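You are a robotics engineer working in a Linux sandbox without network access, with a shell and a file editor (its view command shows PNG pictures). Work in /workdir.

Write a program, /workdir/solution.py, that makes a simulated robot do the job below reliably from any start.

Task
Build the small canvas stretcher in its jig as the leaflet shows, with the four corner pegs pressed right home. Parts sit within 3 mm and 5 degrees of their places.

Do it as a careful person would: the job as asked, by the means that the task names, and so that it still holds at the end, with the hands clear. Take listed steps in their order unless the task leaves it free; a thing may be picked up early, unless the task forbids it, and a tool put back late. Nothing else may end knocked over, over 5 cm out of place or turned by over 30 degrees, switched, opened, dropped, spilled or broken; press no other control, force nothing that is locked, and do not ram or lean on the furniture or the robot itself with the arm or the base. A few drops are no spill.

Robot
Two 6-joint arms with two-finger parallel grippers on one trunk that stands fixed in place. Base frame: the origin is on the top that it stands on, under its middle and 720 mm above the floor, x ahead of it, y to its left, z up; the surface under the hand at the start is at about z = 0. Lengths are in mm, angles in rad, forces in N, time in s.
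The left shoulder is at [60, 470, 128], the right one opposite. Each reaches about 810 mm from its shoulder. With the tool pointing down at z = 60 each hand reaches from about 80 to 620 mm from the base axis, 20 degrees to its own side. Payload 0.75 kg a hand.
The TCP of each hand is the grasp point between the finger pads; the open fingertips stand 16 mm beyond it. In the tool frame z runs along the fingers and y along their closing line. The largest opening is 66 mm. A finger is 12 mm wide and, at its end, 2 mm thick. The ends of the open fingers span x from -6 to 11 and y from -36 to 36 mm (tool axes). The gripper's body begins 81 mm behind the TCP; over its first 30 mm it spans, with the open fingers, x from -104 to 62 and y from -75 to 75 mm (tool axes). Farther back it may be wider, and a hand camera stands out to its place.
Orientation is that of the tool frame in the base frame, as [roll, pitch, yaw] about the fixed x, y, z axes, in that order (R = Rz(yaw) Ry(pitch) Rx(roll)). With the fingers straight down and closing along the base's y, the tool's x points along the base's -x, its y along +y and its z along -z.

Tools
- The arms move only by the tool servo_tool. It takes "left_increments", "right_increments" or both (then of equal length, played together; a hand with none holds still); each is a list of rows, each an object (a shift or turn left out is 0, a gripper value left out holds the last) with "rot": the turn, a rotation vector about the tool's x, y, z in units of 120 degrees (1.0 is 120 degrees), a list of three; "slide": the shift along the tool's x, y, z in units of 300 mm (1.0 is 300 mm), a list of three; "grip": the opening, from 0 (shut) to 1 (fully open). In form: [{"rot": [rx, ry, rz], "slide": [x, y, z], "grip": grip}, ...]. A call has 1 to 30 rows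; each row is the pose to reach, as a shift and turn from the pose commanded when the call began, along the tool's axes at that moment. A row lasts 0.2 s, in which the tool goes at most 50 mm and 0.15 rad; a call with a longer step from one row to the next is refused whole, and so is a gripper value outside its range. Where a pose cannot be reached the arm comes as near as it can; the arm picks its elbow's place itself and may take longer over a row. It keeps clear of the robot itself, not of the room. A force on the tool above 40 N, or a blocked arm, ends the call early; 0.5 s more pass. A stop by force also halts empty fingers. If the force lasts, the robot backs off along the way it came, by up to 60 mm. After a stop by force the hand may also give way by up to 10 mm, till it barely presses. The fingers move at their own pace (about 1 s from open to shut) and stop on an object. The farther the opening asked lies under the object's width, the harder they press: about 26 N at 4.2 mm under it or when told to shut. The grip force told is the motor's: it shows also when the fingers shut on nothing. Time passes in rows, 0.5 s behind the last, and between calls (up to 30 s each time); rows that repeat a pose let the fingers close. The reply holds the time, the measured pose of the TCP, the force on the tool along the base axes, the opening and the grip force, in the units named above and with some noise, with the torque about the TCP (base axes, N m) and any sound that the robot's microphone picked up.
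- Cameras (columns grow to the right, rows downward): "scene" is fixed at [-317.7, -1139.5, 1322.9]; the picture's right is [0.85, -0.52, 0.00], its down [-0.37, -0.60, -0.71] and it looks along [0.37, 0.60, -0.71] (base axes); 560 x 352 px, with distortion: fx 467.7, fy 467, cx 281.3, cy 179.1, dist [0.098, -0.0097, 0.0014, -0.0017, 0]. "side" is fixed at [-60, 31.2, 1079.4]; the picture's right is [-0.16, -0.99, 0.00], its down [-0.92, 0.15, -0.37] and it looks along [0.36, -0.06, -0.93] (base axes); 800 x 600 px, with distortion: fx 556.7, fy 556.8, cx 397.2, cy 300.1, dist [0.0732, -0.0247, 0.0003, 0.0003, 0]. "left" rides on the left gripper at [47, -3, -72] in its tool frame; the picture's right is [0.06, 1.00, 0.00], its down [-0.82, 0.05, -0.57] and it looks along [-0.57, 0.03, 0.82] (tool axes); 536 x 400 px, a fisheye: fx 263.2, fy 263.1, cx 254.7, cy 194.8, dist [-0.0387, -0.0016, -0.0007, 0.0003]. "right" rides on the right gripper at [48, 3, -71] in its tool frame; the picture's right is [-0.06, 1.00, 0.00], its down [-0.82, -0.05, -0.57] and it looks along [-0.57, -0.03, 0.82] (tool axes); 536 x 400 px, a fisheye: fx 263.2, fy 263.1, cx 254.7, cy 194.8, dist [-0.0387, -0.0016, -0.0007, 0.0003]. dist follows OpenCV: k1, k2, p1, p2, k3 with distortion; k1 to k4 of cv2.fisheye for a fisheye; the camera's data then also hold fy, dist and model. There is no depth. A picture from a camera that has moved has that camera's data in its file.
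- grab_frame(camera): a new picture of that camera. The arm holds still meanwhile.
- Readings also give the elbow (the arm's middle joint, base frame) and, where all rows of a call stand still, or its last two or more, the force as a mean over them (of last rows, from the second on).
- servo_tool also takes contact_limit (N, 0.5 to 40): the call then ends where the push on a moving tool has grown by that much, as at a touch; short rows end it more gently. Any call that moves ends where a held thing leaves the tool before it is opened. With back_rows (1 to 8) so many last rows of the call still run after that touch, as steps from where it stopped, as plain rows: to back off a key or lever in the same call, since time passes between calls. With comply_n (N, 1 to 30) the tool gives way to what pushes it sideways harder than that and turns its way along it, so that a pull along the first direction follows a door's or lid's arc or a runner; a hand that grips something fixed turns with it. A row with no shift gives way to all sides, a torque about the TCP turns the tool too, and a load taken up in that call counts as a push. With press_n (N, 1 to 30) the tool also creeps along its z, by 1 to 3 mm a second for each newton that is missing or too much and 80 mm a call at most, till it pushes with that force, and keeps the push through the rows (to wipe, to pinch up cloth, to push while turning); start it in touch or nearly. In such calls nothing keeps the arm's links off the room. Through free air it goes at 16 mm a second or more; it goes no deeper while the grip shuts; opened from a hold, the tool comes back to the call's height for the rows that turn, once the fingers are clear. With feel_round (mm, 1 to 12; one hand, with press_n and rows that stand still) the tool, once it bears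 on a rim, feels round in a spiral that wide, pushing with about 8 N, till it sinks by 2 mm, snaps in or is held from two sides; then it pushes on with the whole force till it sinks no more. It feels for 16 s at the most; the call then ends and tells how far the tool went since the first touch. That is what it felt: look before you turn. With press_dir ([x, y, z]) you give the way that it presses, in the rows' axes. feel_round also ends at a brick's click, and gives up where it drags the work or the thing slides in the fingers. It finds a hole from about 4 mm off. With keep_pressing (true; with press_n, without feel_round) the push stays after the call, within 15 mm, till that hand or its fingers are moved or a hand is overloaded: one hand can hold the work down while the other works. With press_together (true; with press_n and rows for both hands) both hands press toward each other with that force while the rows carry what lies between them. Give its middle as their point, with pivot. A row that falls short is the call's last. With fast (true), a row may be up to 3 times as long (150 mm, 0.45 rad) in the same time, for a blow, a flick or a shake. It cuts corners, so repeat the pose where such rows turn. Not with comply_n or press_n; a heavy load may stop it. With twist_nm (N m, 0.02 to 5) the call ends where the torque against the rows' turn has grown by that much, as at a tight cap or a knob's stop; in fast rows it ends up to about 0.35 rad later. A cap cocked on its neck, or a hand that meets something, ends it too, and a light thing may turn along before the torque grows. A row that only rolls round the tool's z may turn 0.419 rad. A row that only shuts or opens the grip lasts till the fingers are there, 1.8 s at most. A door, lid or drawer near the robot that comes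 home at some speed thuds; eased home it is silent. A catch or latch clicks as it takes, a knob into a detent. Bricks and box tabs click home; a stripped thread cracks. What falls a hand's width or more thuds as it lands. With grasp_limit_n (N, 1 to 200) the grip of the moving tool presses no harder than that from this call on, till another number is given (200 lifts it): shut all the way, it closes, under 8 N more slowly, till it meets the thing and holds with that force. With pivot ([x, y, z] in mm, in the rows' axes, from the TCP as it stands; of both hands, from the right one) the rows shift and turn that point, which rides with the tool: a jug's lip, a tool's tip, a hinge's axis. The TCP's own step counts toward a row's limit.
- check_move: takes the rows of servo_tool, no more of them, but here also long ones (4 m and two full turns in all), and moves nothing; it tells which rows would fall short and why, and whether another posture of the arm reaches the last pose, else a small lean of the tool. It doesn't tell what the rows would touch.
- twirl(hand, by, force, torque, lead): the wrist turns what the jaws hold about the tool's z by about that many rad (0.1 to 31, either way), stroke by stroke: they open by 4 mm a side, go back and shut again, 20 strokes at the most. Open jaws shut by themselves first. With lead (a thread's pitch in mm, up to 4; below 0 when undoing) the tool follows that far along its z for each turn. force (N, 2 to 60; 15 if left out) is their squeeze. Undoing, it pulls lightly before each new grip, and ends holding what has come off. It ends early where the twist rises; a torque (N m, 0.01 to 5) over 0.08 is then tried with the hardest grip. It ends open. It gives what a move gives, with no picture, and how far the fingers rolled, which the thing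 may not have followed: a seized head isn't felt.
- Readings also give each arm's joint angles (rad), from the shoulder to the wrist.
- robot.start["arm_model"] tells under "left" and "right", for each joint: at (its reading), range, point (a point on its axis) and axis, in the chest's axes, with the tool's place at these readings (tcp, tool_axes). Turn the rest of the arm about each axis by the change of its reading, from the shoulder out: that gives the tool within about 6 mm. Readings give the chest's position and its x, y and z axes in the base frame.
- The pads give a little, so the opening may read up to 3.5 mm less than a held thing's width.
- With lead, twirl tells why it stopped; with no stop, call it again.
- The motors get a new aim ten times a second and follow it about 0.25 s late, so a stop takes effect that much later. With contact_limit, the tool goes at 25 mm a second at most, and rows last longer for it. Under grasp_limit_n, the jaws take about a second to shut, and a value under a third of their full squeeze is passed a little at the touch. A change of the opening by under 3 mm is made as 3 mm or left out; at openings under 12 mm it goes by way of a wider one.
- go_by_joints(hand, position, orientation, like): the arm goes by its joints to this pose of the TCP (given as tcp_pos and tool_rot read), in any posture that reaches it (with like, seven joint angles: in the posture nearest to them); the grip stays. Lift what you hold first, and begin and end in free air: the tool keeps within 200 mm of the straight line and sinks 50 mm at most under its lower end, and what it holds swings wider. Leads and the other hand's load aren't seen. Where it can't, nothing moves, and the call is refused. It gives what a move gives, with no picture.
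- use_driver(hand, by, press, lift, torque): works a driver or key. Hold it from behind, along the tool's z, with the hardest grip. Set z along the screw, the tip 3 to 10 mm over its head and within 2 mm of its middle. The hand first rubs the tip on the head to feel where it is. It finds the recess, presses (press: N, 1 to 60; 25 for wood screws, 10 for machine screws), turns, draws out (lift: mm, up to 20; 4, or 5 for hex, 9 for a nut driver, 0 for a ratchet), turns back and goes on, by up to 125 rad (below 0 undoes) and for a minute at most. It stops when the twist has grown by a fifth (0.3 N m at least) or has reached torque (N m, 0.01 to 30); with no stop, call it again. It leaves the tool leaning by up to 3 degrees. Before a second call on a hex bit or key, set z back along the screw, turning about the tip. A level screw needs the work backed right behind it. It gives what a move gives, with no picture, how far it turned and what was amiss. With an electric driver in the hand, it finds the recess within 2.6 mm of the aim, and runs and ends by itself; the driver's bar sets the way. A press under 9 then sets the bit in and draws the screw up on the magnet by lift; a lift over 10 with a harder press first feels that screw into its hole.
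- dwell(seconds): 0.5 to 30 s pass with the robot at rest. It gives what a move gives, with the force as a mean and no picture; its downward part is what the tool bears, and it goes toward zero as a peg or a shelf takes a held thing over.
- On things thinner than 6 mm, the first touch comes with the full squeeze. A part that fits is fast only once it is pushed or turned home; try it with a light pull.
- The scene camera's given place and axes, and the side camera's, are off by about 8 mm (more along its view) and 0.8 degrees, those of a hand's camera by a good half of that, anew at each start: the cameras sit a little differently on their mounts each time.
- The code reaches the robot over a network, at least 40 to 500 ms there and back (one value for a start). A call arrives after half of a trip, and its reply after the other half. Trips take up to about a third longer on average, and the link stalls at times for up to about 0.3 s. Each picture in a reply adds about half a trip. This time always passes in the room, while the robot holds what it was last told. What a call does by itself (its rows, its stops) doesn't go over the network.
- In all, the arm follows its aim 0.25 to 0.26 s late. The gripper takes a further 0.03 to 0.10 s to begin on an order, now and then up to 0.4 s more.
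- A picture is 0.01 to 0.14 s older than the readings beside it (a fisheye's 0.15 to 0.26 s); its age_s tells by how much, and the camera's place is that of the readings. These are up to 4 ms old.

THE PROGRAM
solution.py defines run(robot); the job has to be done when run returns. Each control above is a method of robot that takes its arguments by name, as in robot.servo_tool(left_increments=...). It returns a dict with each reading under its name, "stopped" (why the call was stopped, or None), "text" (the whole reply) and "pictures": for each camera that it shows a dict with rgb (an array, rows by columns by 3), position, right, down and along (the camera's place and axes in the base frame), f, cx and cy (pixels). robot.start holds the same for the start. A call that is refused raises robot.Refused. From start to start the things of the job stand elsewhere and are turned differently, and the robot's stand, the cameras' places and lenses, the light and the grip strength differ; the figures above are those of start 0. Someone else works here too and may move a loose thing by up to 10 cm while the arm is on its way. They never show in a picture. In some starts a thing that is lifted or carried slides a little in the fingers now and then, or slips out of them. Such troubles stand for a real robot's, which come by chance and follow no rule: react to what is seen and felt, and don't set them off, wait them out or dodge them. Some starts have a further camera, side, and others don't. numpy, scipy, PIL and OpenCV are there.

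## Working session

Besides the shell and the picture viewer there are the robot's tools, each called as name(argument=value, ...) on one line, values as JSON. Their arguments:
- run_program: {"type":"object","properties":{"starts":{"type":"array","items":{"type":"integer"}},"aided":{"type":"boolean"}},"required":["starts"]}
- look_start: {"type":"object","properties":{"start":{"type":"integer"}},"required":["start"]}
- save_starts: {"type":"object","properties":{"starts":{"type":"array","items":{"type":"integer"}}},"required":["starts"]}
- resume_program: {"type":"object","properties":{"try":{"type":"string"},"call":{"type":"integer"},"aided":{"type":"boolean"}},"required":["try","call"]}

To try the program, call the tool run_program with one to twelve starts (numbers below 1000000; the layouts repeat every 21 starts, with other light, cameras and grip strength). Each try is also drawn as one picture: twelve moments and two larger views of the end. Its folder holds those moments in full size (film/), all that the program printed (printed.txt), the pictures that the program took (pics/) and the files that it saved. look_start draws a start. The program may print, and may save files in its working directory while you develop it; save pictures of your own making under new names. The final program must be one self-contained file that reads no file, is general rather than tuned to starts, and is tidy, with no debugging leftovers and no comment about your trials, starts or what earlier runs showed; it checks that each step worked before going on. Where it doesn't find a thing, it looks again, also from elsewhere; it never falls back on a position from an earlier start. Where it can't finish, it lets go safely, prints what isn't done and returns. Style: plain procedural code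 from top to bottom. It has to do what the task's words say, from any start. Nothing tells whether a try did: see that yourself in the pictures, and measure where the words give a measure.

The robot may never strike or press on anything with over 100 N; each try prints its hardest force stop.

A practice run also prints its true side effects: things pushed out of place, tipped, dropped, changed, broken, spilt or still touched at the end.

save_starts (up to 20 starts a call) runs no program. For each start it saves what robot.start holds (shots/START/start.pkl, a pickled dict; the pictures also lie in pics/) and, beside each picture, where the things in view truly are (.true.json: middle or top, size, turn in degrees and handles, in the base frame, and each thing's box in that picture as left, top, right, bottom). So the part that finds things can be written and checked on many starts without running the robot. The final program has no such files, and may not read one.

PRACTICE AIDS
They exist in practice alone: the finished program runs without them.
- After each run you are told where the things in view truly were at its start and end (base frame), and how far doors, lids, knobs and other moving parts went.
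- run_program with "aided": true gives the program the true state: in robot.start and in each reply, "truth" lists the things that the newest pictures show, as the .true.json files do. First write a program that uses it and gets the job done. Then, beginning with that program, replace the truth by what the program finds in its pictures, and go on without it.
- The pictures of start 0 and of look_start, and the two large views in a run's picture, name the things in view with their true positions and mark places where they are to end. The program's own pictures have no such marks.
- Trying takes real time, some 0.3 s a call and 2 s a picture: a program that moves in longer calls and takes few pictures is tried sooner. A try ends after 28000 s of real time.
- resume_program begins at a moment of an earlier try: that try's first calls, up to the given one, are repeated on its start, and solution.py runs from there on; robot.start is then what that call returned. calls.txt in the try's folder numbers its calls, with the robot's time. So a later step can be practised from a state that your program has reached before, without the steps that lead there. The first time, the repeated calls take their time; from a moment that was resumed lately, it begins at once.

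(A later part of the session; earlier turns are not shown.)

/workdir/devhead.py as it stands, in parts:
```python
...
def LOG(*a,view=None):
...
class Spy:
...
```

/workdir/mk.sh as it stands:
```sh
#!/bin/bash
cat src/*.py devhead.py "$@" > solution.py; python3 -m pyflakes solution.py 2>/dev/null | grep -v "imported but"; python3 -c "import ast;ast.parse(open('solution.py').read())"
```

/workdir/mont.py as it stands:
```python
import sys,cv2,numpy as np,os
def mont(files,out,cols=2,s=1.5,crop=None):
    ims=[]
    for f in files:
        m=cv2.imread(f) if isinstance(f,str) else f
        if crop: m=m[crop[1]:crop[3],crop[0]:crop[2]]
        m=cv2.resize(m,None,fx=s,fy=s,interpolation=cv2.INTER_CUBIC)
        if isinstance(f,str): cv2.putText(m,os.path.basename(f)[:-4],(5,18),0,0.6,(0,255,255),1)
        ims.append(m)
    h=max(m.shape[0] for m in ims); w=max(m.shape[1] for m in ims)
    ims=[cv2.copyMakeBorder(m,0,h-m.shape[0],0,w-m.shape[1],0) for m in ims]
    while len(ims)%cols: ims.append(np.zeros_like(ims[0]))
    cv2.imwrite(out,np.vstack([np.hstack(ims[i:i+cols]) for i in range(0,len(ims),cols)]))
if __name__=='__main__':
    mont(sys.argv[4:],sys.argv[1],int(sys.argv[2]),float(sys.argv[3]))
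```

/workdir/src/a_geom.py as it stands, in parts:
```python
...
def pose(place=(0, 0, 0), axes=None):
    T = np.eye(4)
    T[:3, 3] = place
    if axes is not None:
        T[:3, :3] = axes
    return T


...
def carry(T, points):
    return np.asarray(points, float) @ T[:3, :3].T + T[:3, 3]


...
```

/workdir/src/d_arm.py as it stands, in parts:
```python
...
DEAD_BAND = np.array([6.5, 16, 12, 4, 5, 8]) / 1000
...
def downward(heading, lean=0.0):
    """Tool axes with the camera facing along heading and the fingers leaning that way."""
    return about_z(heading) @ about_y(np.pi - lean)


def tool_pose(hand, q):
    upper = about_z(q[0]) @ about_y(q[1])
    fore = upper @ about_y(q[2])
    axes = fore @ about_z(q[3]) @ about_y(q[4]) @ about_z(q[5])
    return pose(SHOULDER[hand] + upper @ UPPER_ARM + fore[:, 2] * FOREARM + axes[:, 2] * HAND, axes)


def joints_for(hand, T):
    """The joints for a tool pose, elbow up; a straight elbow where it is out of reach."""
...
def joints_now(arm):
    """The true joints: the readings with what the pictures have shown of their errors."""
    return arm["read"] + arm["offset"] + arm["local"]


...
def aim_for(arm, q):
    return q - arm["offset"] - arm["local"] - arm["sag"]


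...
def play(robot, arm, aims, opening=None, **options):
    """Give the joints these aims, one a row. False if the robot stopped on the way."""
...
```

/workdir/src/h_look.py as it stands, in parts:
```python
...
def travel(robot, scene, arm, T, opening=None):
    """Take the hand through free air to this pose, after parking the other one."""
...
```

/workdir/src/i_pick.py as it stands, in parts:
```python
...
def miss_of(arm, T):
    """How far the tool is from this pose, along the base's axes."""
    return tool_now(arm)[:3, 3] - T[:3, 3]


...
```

View /workdir/w/m.png

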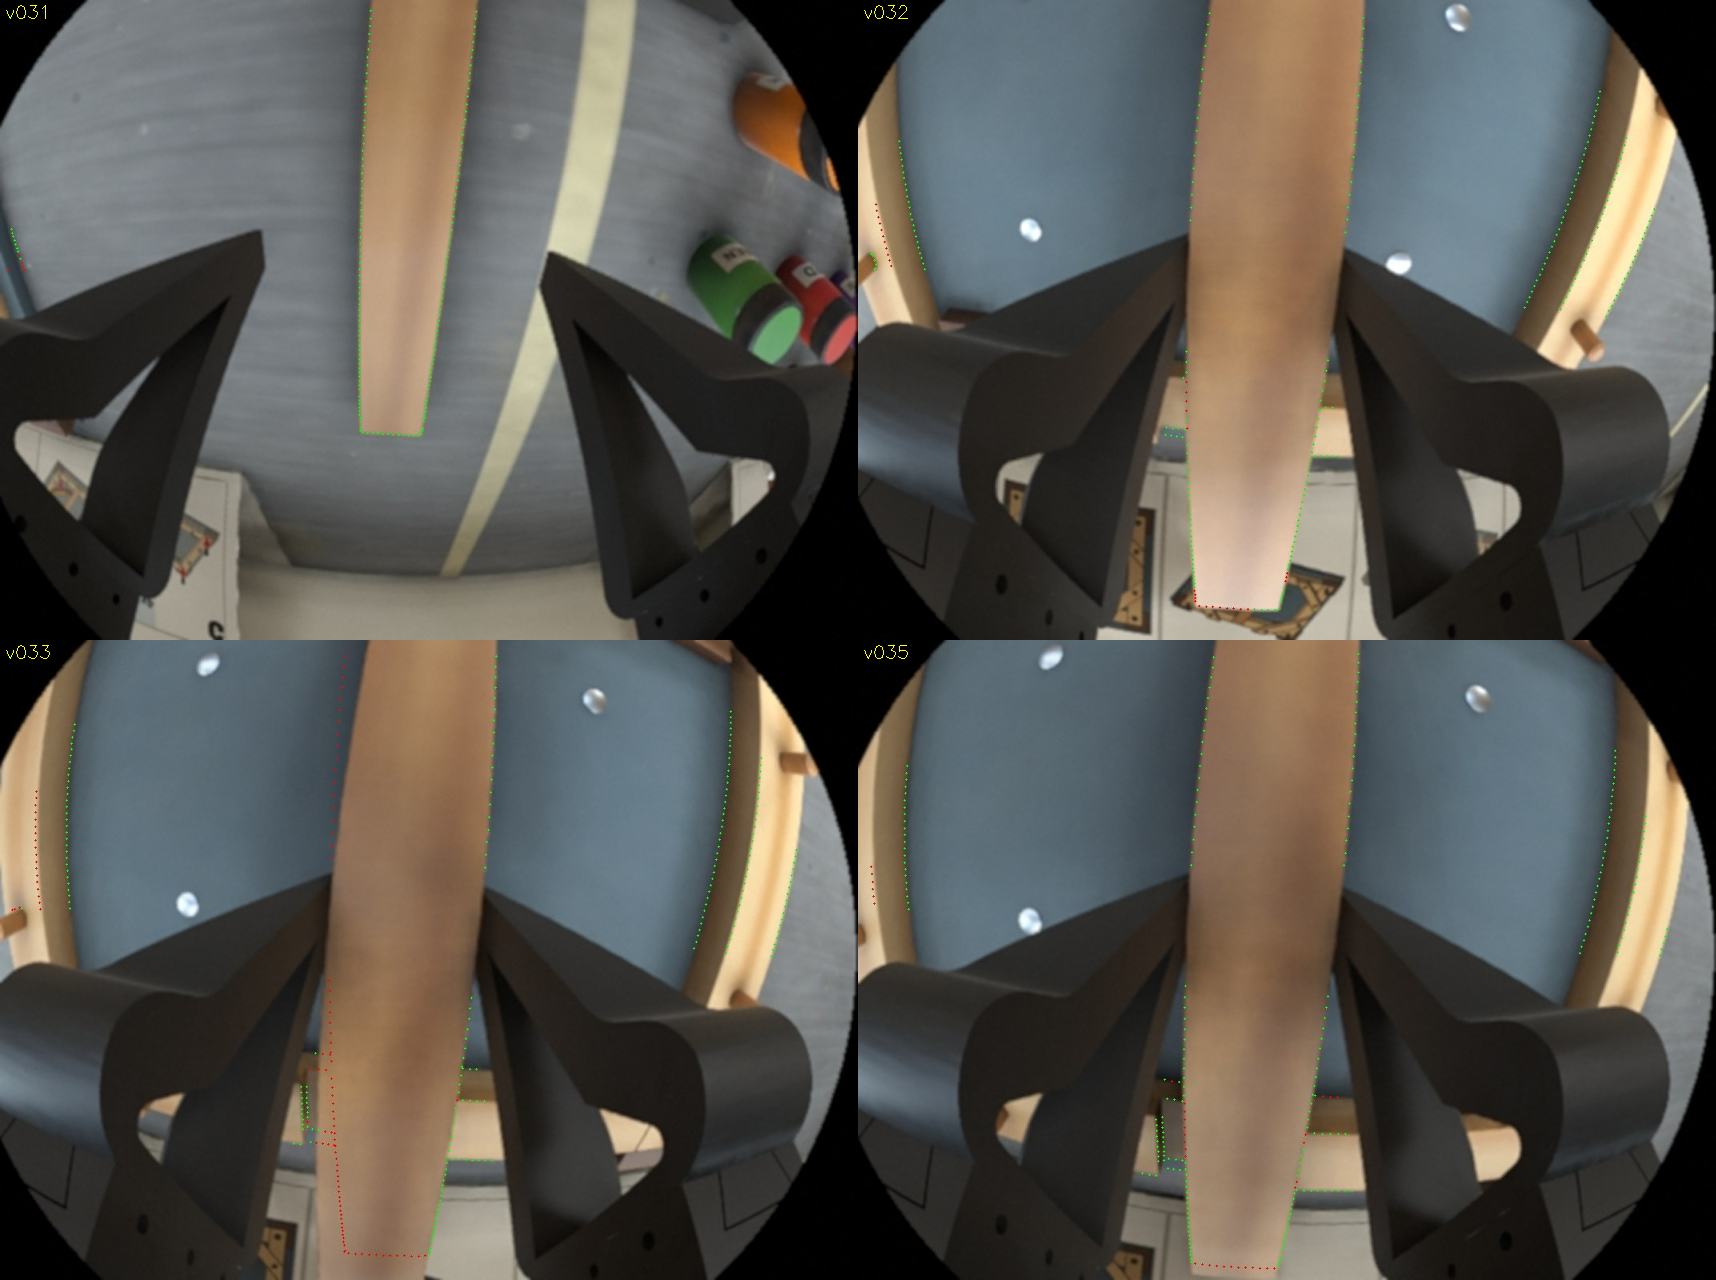

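```bash
cd /workdir && sed -n 222,240p runs/009_start9/calls.txt | cut -c1-260; cat runs/009_start9/printed.txt | tail -20 | cut -c1-400; python3 mont.py w/m.png 2 1.0 runs/009_start9/film/10_438s.png runs/009_start9/film/11_530s.png; python3 -c "
from PIL import Image;print(Image.open('/workdir/runs/009_start9/film.png').size)"
```

```text
222 452.2 s servo_tool
223 455.4 s servo_tool
224 458.0 s servo_tool
225 459.5 s servo_tool
226 462.2 s servo_tool
227 462.7 s check_move
228 467.2 s servo_tool
229 469.4 s servo_tool
230 472.5 s servo_tool
231 472.7 s grab_frame
232 476.8 s servo_tool
233 479.9 s servo_tool
234 483.1 s servo_tool
235 484.3 s servo_tool
236 484.6 s grab_frame
237 487.1 s servo_tool
238 490.2 s servo_tool
239 493.3 s servo_tool
240 496.4 s servo_tool
(1280, 1000)
```

View /workdir/runs/009_start9/film.png

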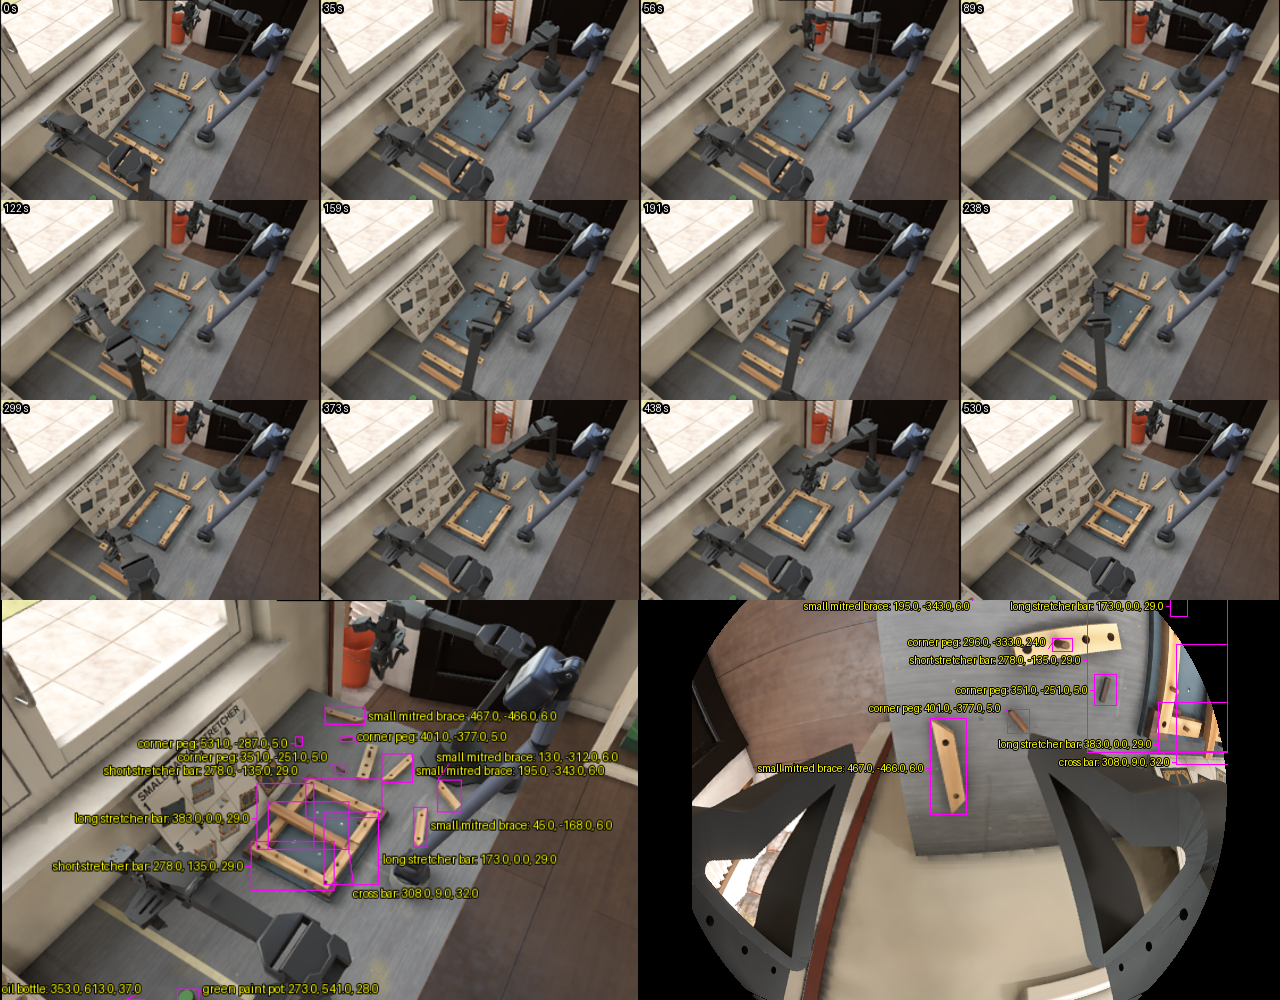

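```bash
cd /workdir && tail -3 runs/009_start4/calls.txt; tail -2 runs/009_start4/log.txt | cut -c1-200; grep found runs/009_start4/log.txt | cut -c1-1200
cat > embed.py <<'E'
import sys,base64,zlib
print("CHECKPOINT=%r"%base64.b64encode(zlib.compress(open(sys.argv[1],'rb').read())).decode())
print("def RESUME():\n    import zlib\n    DEV['calls'],scene=pickle.loads(zlib.decompress(base64.b64decode(CHECKPOINT)))\n    return scene")
E
python3 embed.py runs/009_start4/bars.pkl > w/ck.py; wc -c w/ck.py
cat > x3.py <<'E'
def creep(robot,arm,q,n):
    moved=np.ones(6,bool); side0=np.zeros(6)
    for k in range(n):
        now=joints_now(arm); miss=q-now
        lead=arm['aim']-aim_for(arm,now); side=np.sign(miss)*(np.abs(miss)>0.0005)
        stuck=~moved&(side==side0)
        lead=np.where(side*lead<0.65*DEAD_BAND,side*0.65*DEAD_BAND,lead+stuck*side*np.maximum(0,0.12*DEAD_BAND-np.abs(miss)))
        aim=np.where(side==0,arm['aim'],aim_for(arm,q)+lead)
        play(robot,arm,[aim]); moved=np.abs(joints_now(arm)-now)>0.0003; side0=side
        LOG('  k',k,'miss',(joints_now(arm)-q)*1000,'lead',(arm['aim']-aim_for(arm,joints_now(arm)))*1000,'xyz',miss_of(arm,tool_pose(arm['hand'],q)))
def run(robot):
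    robot=Spy(robot); scene=RESUME(); arm=scene['arms'][1]; jig=scene['things'][0]['pose']; rng=np.random.default_rng(0)
    for p in ((105,-135,90),(-105,-135,90)):
        T=pose(carry(jig,p),downward(1.0)); travel(robot,scene,arm,T,30)
        for trial in range(4):
            q=joints_for('right',pose(rng.normal(0,1.5,3))@T); LOG('trial',miss_of(arm,tool_pose('right',q))); creep(robot,arm,q,6)
        q=joints_now(arm); a0=arm['aim'].copy()
        for d in list(np.arange(0,2.6,0.2))+list(np.arange(2.4,-2.6,-0.2)):
            play(robot,arm,[aim_for(arm,q)+d*DEAD_BAND]); LOG('ramp',float(d),(joints_now(arm)-q)/DEAD_BAND)
E
./mk.sh w/ck.py x3.py; python3 -c "
import pickle;print(pickle.load(open('runs/009_start4/bars.pkl','rb'))[0])"
```

```text
256 501.2 s grab_frame
257 501.4 s check_move
258 505.8 s servo_tool
256 501 RESULT [-0.72  0.47 -1.52 -0.06  0.21 -0.08]
258 506 SAVED bars
72 100 found [('jig', ([334.,   1.,   0.])), ('brace', ([ 131., -248.,   -0.])), ('block', ([ 436., -330.,   -0.])), ('brace', ([ 221., -350.,   -0.])), ('short', ([388., 350.,   0.])), ('brace', ([ 296., -335.,   -0.])), ('brace', ([ 378., -331.,   -0.])), ('long', ([375., 217.,  -0.])), ('long', ([356., 283.,  -0.])), ('short', ([ 336., -209.,   -0.])), ('cross', ([372., 446.,  -0.])), ('peg', ([ 434., -350.,   24.])), ('peg', ([ 438., -310.,   24.])), ('peg', ([ 365., -453.,    5.])), ('peg', ([ 405., -176.,    5.]))] -27.37 [([ 0.34, -0.13,  0.06, -0.21, -0.93,  2.43]), ([ 1.35,  0.  , -0.2 , -2.16, -2.91,  0.53])]
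57180 w/ck.py
258
```

resume_program(try="009_start4", call=258)

```text
start 4: the program ran to its end; ended at 612 s after 128 calls; force stops 0; side effects: none; picture: runs/010_start4/film.png
truly, at the start (base frame, mm): long stretcher bar middle [371.0, 215.0, 17.0], turned 1.0 degrees; short stretcher bar middle [383.0, 348.0, 17.0], turned 5.0 degrees; long stretcher bar middle [352.0, 281.0, 17.0], turned -2.0 degrees; short stretcher bar middle [328.0, -212.0, 17.0], turned 0.0 degrees; cross bar middle [367.0, 443.0, 9.0], turned 169.0 degrees; small mitred brace middle [123.0, -247.0, 6.0], turned -132.0 degrees; small mitred brace middle [211.0, -351.0, 6.0], turned 91.0 degrees; small mitred brace middle [287.0, -337.0, 6.0], turned -68.0 degrees; small mitred brace middle [368.0, -334.0, 6.0], turned 90.0 degrees; corner peg middle [397.0, -180.0, 5.0], turned -116.0 degrees; corner peg middle [427.0, -314.0, 24.0], turned -6.0 degrees; corner peg middle [423.0, -354.0, 24.0], turned -6.0 degrees; corner peg middle [354.0, -456.0, 5.0], turned -139.0 degrees; green paint pot middle [323.0, 541.0, 28.0], turned -90.0 degrees; oil bottle middle [403.0, 613.0, 37.0], turned -90.0 degrees; peg block middle [425.0, -334.0, 9.0], turned -96.0 degrees
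truly, at the end (base frame, mm): long stretcher bar middle [433.0, 0.0, 29.0], turned -90.0 degrees; short stretcher bar middle [328.0, 135.0, 29.0], turned 0.0 degrees; long stretcher bar middle [223.0, 0.0, 29.0], turned -90.0 degrees; short stretcher bar middle [328.0, -135.0, 29.0], turned 0.0 degrees; cross bar middle [328.0, -1.0, 21.0], turned 180.0 degrees; small mitred brace middle [123.0, -247.0, 6.0], turned -132.0 degrees; small mitred brace middle [211.0, -351.0, 6.0], turned 91.0 degrees; small mitred brace middle [287.0, -337.0, 6.0], turned -68.0 degrees; small mitred brace middle [368.0, -334.0, 6.0], turned 90.0 degrees; corner peg middle [397.0, -180.0, 5.0], turned -116.0 degrees; corner peg middle [427.0, -314.0, 24.0], turned -6.0 degrees; corner peg middle [423.0, -354.0, 24.0], turned -6.0 degrees; corner peg middle [354.0, -456.0, 5.0], turned -139.0 degrees; green paint pot middle [323.0, 541.0, 28.0], turned -90.0 degrees; orange paint pot middle [243.0, 541.0, 28.0], turned -90.0 degrees; red paint pot middle [323.0, 613.0, 28.0], turned -90.0 degrees
```

```bash
cd /workdir && sed 's/^[0-9]* //; s/  */ /g' runs/010_start4/log.txt | awk 'NR<=29 || (NR>28 && NR<=67)' | cut -c1-170
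```

```text
510 trial [ 0.11 0.33 -2.5 ]
511 k 0 miss [ 0.96 3.27 3.05 0.88 -1.53 -3.82] lead [ -5.18 -13.67 -10.85 1.72 4.78 9.02] xyz [-0.89 0.09 -2.56]
511 k 1 miss [ 1.16 1.08 -0.83 -1.93 1.18 5.86] lead [ -6.34 -14.75 -10.02 -0.67 3.6 3.16] xyz [-0.19 0.12 -0.3 ]
512 k 2 miss [-1.55 1.32 0.05 0.87 -3.07 0.54] lead [ -4.79 -16.08 7.75 1.73 -0.18 -5.74] xyz [ 0.82 -0.1 -0.69]
513 k 3 miss [-1.3 -3. 2.69 -1.17 -1.88 -0.86] lead [ 5.52 -13.67 5.11 -1.43 5.13 -4.88] xyz [ 0.44 -0.8 0.73]
514 k 4 miss [ 1.84 0.29 -3.01 -1.18 8.58 4.75] lead [ 3.68 10.11 -4.79 3.78 -3.46 0.45] xyz [-1.18 -0.11 0.74]
515 k 5 miss [ 2.15 1.53 -1.26 1.53 -0.71 0.24] lead [-6.37 8.87 9.06 2.25 -2.75 -5.44] xyz [-0.62 1.31 -0.41]
515 trial [-0.59 1.92 0.01]
516 k 0 miss [-0.18 3.73 3.75 -0.07 -6.19 -1.11] lead [ -6.19 -14.13 5.32 -2.53 2.94 -4.33] xyz [ 0.16 0.01 -3. ]
516 k 1 miss [-1.29 3.2 -3.75 -1.03 4.74 -1.64] lead [ -5.09 -17.33 -4.05 -1.57 -1.49 6.84] xyz [ 0.49 -0.71 -0.52]
517 k 2 miss [-1.22 -1.07 0.23 -0. -4.45 5.83] lead [ 5.44 -16.26 7.57 2.6 1.2 1.01] xyz [1.06 0.11 0.48]
518 k 3 miss [ 0.48 -1.17 1.6 0.66 -1.21 2.59] lead [ 4.96 11.57 6.2 1.94 4.46 -7.79] xyz [-0.34 0.2 0.12]
519 k 4 miss [ 1.3 3.91 -1.44 0.15 4.33 -5.21] lead [ 4.14 8.41 -6.36 -2.75 0.13 -2.58] xyz [-0.94 0.09 -1.56]
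519 k 5 miss [ 0.97 2.73 5.01 -1.38 -8.97 0.11] lead [ -5.19 -13.13 2.79 -1.22 5.72 5.09] xyz [ 0.15 0.43 -2.86]
519 trial [-1.65 -1.8 -1.26]
520 k 0 miss [0.44 0.24 4.57 3.08 0.36 0.45] lead [ -5.59 10.16 -12.37 -0.48 5.36 4.75] xyz [-1.49 -0.21 -1.47]
521 k 1 miss [ 0.07 4.72 -9.38 1.07 9.28 0.71] lead [-5.22 5.68 -3. -3.67 -3.56 4.49] xyz [0.1 0.42 0.35]
522 k 2 miss [-0.46 5. 3.27 -0.55 -5.13 -0.13] lead [ -4.69 -15.4 4.53 -3.12 1.57 -5.07] xyz [ 0.21 -0.27 -3.52]
523 k 3 miss [-0.37 -0.84 5.2 -0.01 -3.14 -0.08] lead [ -4.79 -14.56 -13. 2.61 6.39 -5.12] xyz [-0.38 -0.59 -1.1 ]
524 k 4 miss [ 0.49 -0.12 -2.63 -1.37 1.45 1.12] lead [ -5.64 10.52 -10.37 3.97 4.94 -6.32] xyz [0.3 0.24 0.84]
524 k 5 miss [ -0.83 0.8 7.45 4.03 -10. -1.46] lead [-4.33 9.6 0.35 -0.06 6.75 -4.86] xyz [-0.2 0.31 -2.6 ]
524 trial [ 3.65 2.67 -3.72]
525 k 0 miss [ 0.41 6.99 0.06 -4.83 0.87 3.35] lead [ 3.81 -17.39 7.74 2.23 5.88 1.85] xyz [ 0.14 -0.86 -3.56]
526 k 1 miss [ 1.2 -2.75 3.11 -3.16 -5.5 3.5 ] lead [ 3.03 -14.65 4.69 5.76 2.25 -8.7 ] xyz [0.31 0.26 0.48]
527 k 2 miss [ 1.67 -0.44 2.17 -0.05 -0.46 -3.28] lead [-5.89 10.84 -9.97 5.81 3.71 -5.42] xyz [-0.89 0.32 -0.41]
527 k 3 miss [ 0.49 0.8 -0.94 3.52 0.26 -2. ] lead [-6.38 9.6 -9.03 2.25 2.99 7.2 ] xyz [-0.5 0.81 -0.13]
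528 k 4 miss [-0.94 0.83 -0.83 4.65 3.53 -1.44] lead [ -4.95 -11.23 8.63 -7.25 -0.28 8.64] xyz [-0.68 -0.02 -0.17]
529 k 5 miss [-0.74 -0.96 1.98 -5.31 1.5 5.22] lead [ 4.96 -11.36 7.26 -1.94 -4.75 3.42] xyz [ 0.36 -1.57 -0.09]
530 ramp 0.00 [ 0.03 0.04 -0.13 0. 0.17 0.02]
530 ramp 0.20 [-0.01 0.06 -0.17 -0.2 -0.65 0.11]
531 ramp 0.40 [-0.01 0.11 -0.09 -0. -0.14 -0.01]
532 ramp 0.60 [-0.06 0.11 0.1 0.16 0.46 0.08]
533 ramp 0.80 [ 0.06 0.31 0.08 -0.08 0.64 0.33]
534 ramp 1.00 [ 0.33 0.39 0.49 -0.14 0.41 0.56]
534 ramp 1.20 [0.36 1.04 0.48 0.65 2.23 0.86]
535 ramp 1.40 [0.54 1.07 0.59 0.61 1.41 1.23]
536 ramp 1.60 [0.63 1.12 1.17 0.44 0.42 1.31]
537 ramp 1.80 [0.8 1.09 1.47 0.69 0.68 1.44]
538 ramp 2.00 [0.84 1.52 1.43 2.29 1.76 1.66]
538 ramp 2.20 [1.28 1.54 1.58 1.87 2.05 2.07]
539 ramp 2.40 [1.43 1.94 2.09 1.93 2.46 2. ]
540 ramp 2.40 [1.47 1.98 2.04 1.87 2.65 2.04]
541 ramp 2.20 [1.37 1.99 2.13 1.93 1.4 1.9 ]
542 ramp 2.00 [1.49 1.95 2.2 1.88 2.36 2.04]
542 ramp 1.80 [1.55 1.99 2.11 1.23 2.09 2.13]
543 ramp 1.60 [1.46 1.98 2.08 1.72 0.66 1.96]
544 ramp 1.40 [1.51 1.99 2.02 0.63 0.76 1.84]
545 ramp 1.20 [1.49 2.05 1.34 0.89 1.26 1.55]
545 ramp 1.00 [1.51 2.05 1.26 0.89 1.46 1.57]
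546 ramp 0.80 [1.43 1.96 0.93 0.53 1.21 1.51]
547 ramp 0.60 [1.42 1.82 0.82 0.56 0.92 1.23]
548 ramp 0.40 [ 1.44 1.38 0.99 -0.18 -0.49 1.24]
549 ramp 0.20 [0.84 1.36 0.67 0.02 0.24 0.62]
549 ramp -0.00 [ 0.92 0.98 0.61 0.03 -0.69 0.64]
550 ramp -0.20 [ 0.78 0.99 0.09 -0.27 0.47 0.33]
551 ramp -0.40 [ 0.48 0.65 -0.05 -0.36 -0.17 0.06]
552 ramp -0.60 [ 0.19 0.66 -0.53 -0.5 0.52 -0.16]
552 ramp -0.80 [-0.21 0.16 -0.69 -0.58 -0.4 -0.77]
553 ramp -1.00 [-0.05 0.08 -0.74 -1.47 -0.44 -0.58]
554 ramp -1.20 [-0.23 -0.21 -1.1 -1.57 -1.35 -1. ]
555 ramp -1.40 [-0.31 -0.2 -1.54 -1.58 -0.32 -1.04]
556 ramp -1.60 [-1. -0.31 -1.88 -1.54 -0.75 -1.74]
556 ramp -1.80 [-0.97 -0.67 -1.64 -2.08 -1.56 -1.69]
557 ramp -2.00 [-1.04 -0.67 -1.84 -2.32 -1.14 -1.72]
558 ramp -2.20 [-1.8 -0.93 -1.94 -1.62 -1.96 -2.66]
559 ramp -2.40 [-1.7 -1.04 -2.48 -2.95 -1.67 -2.47]
562 trial [3.28 0.59 2.51]
```

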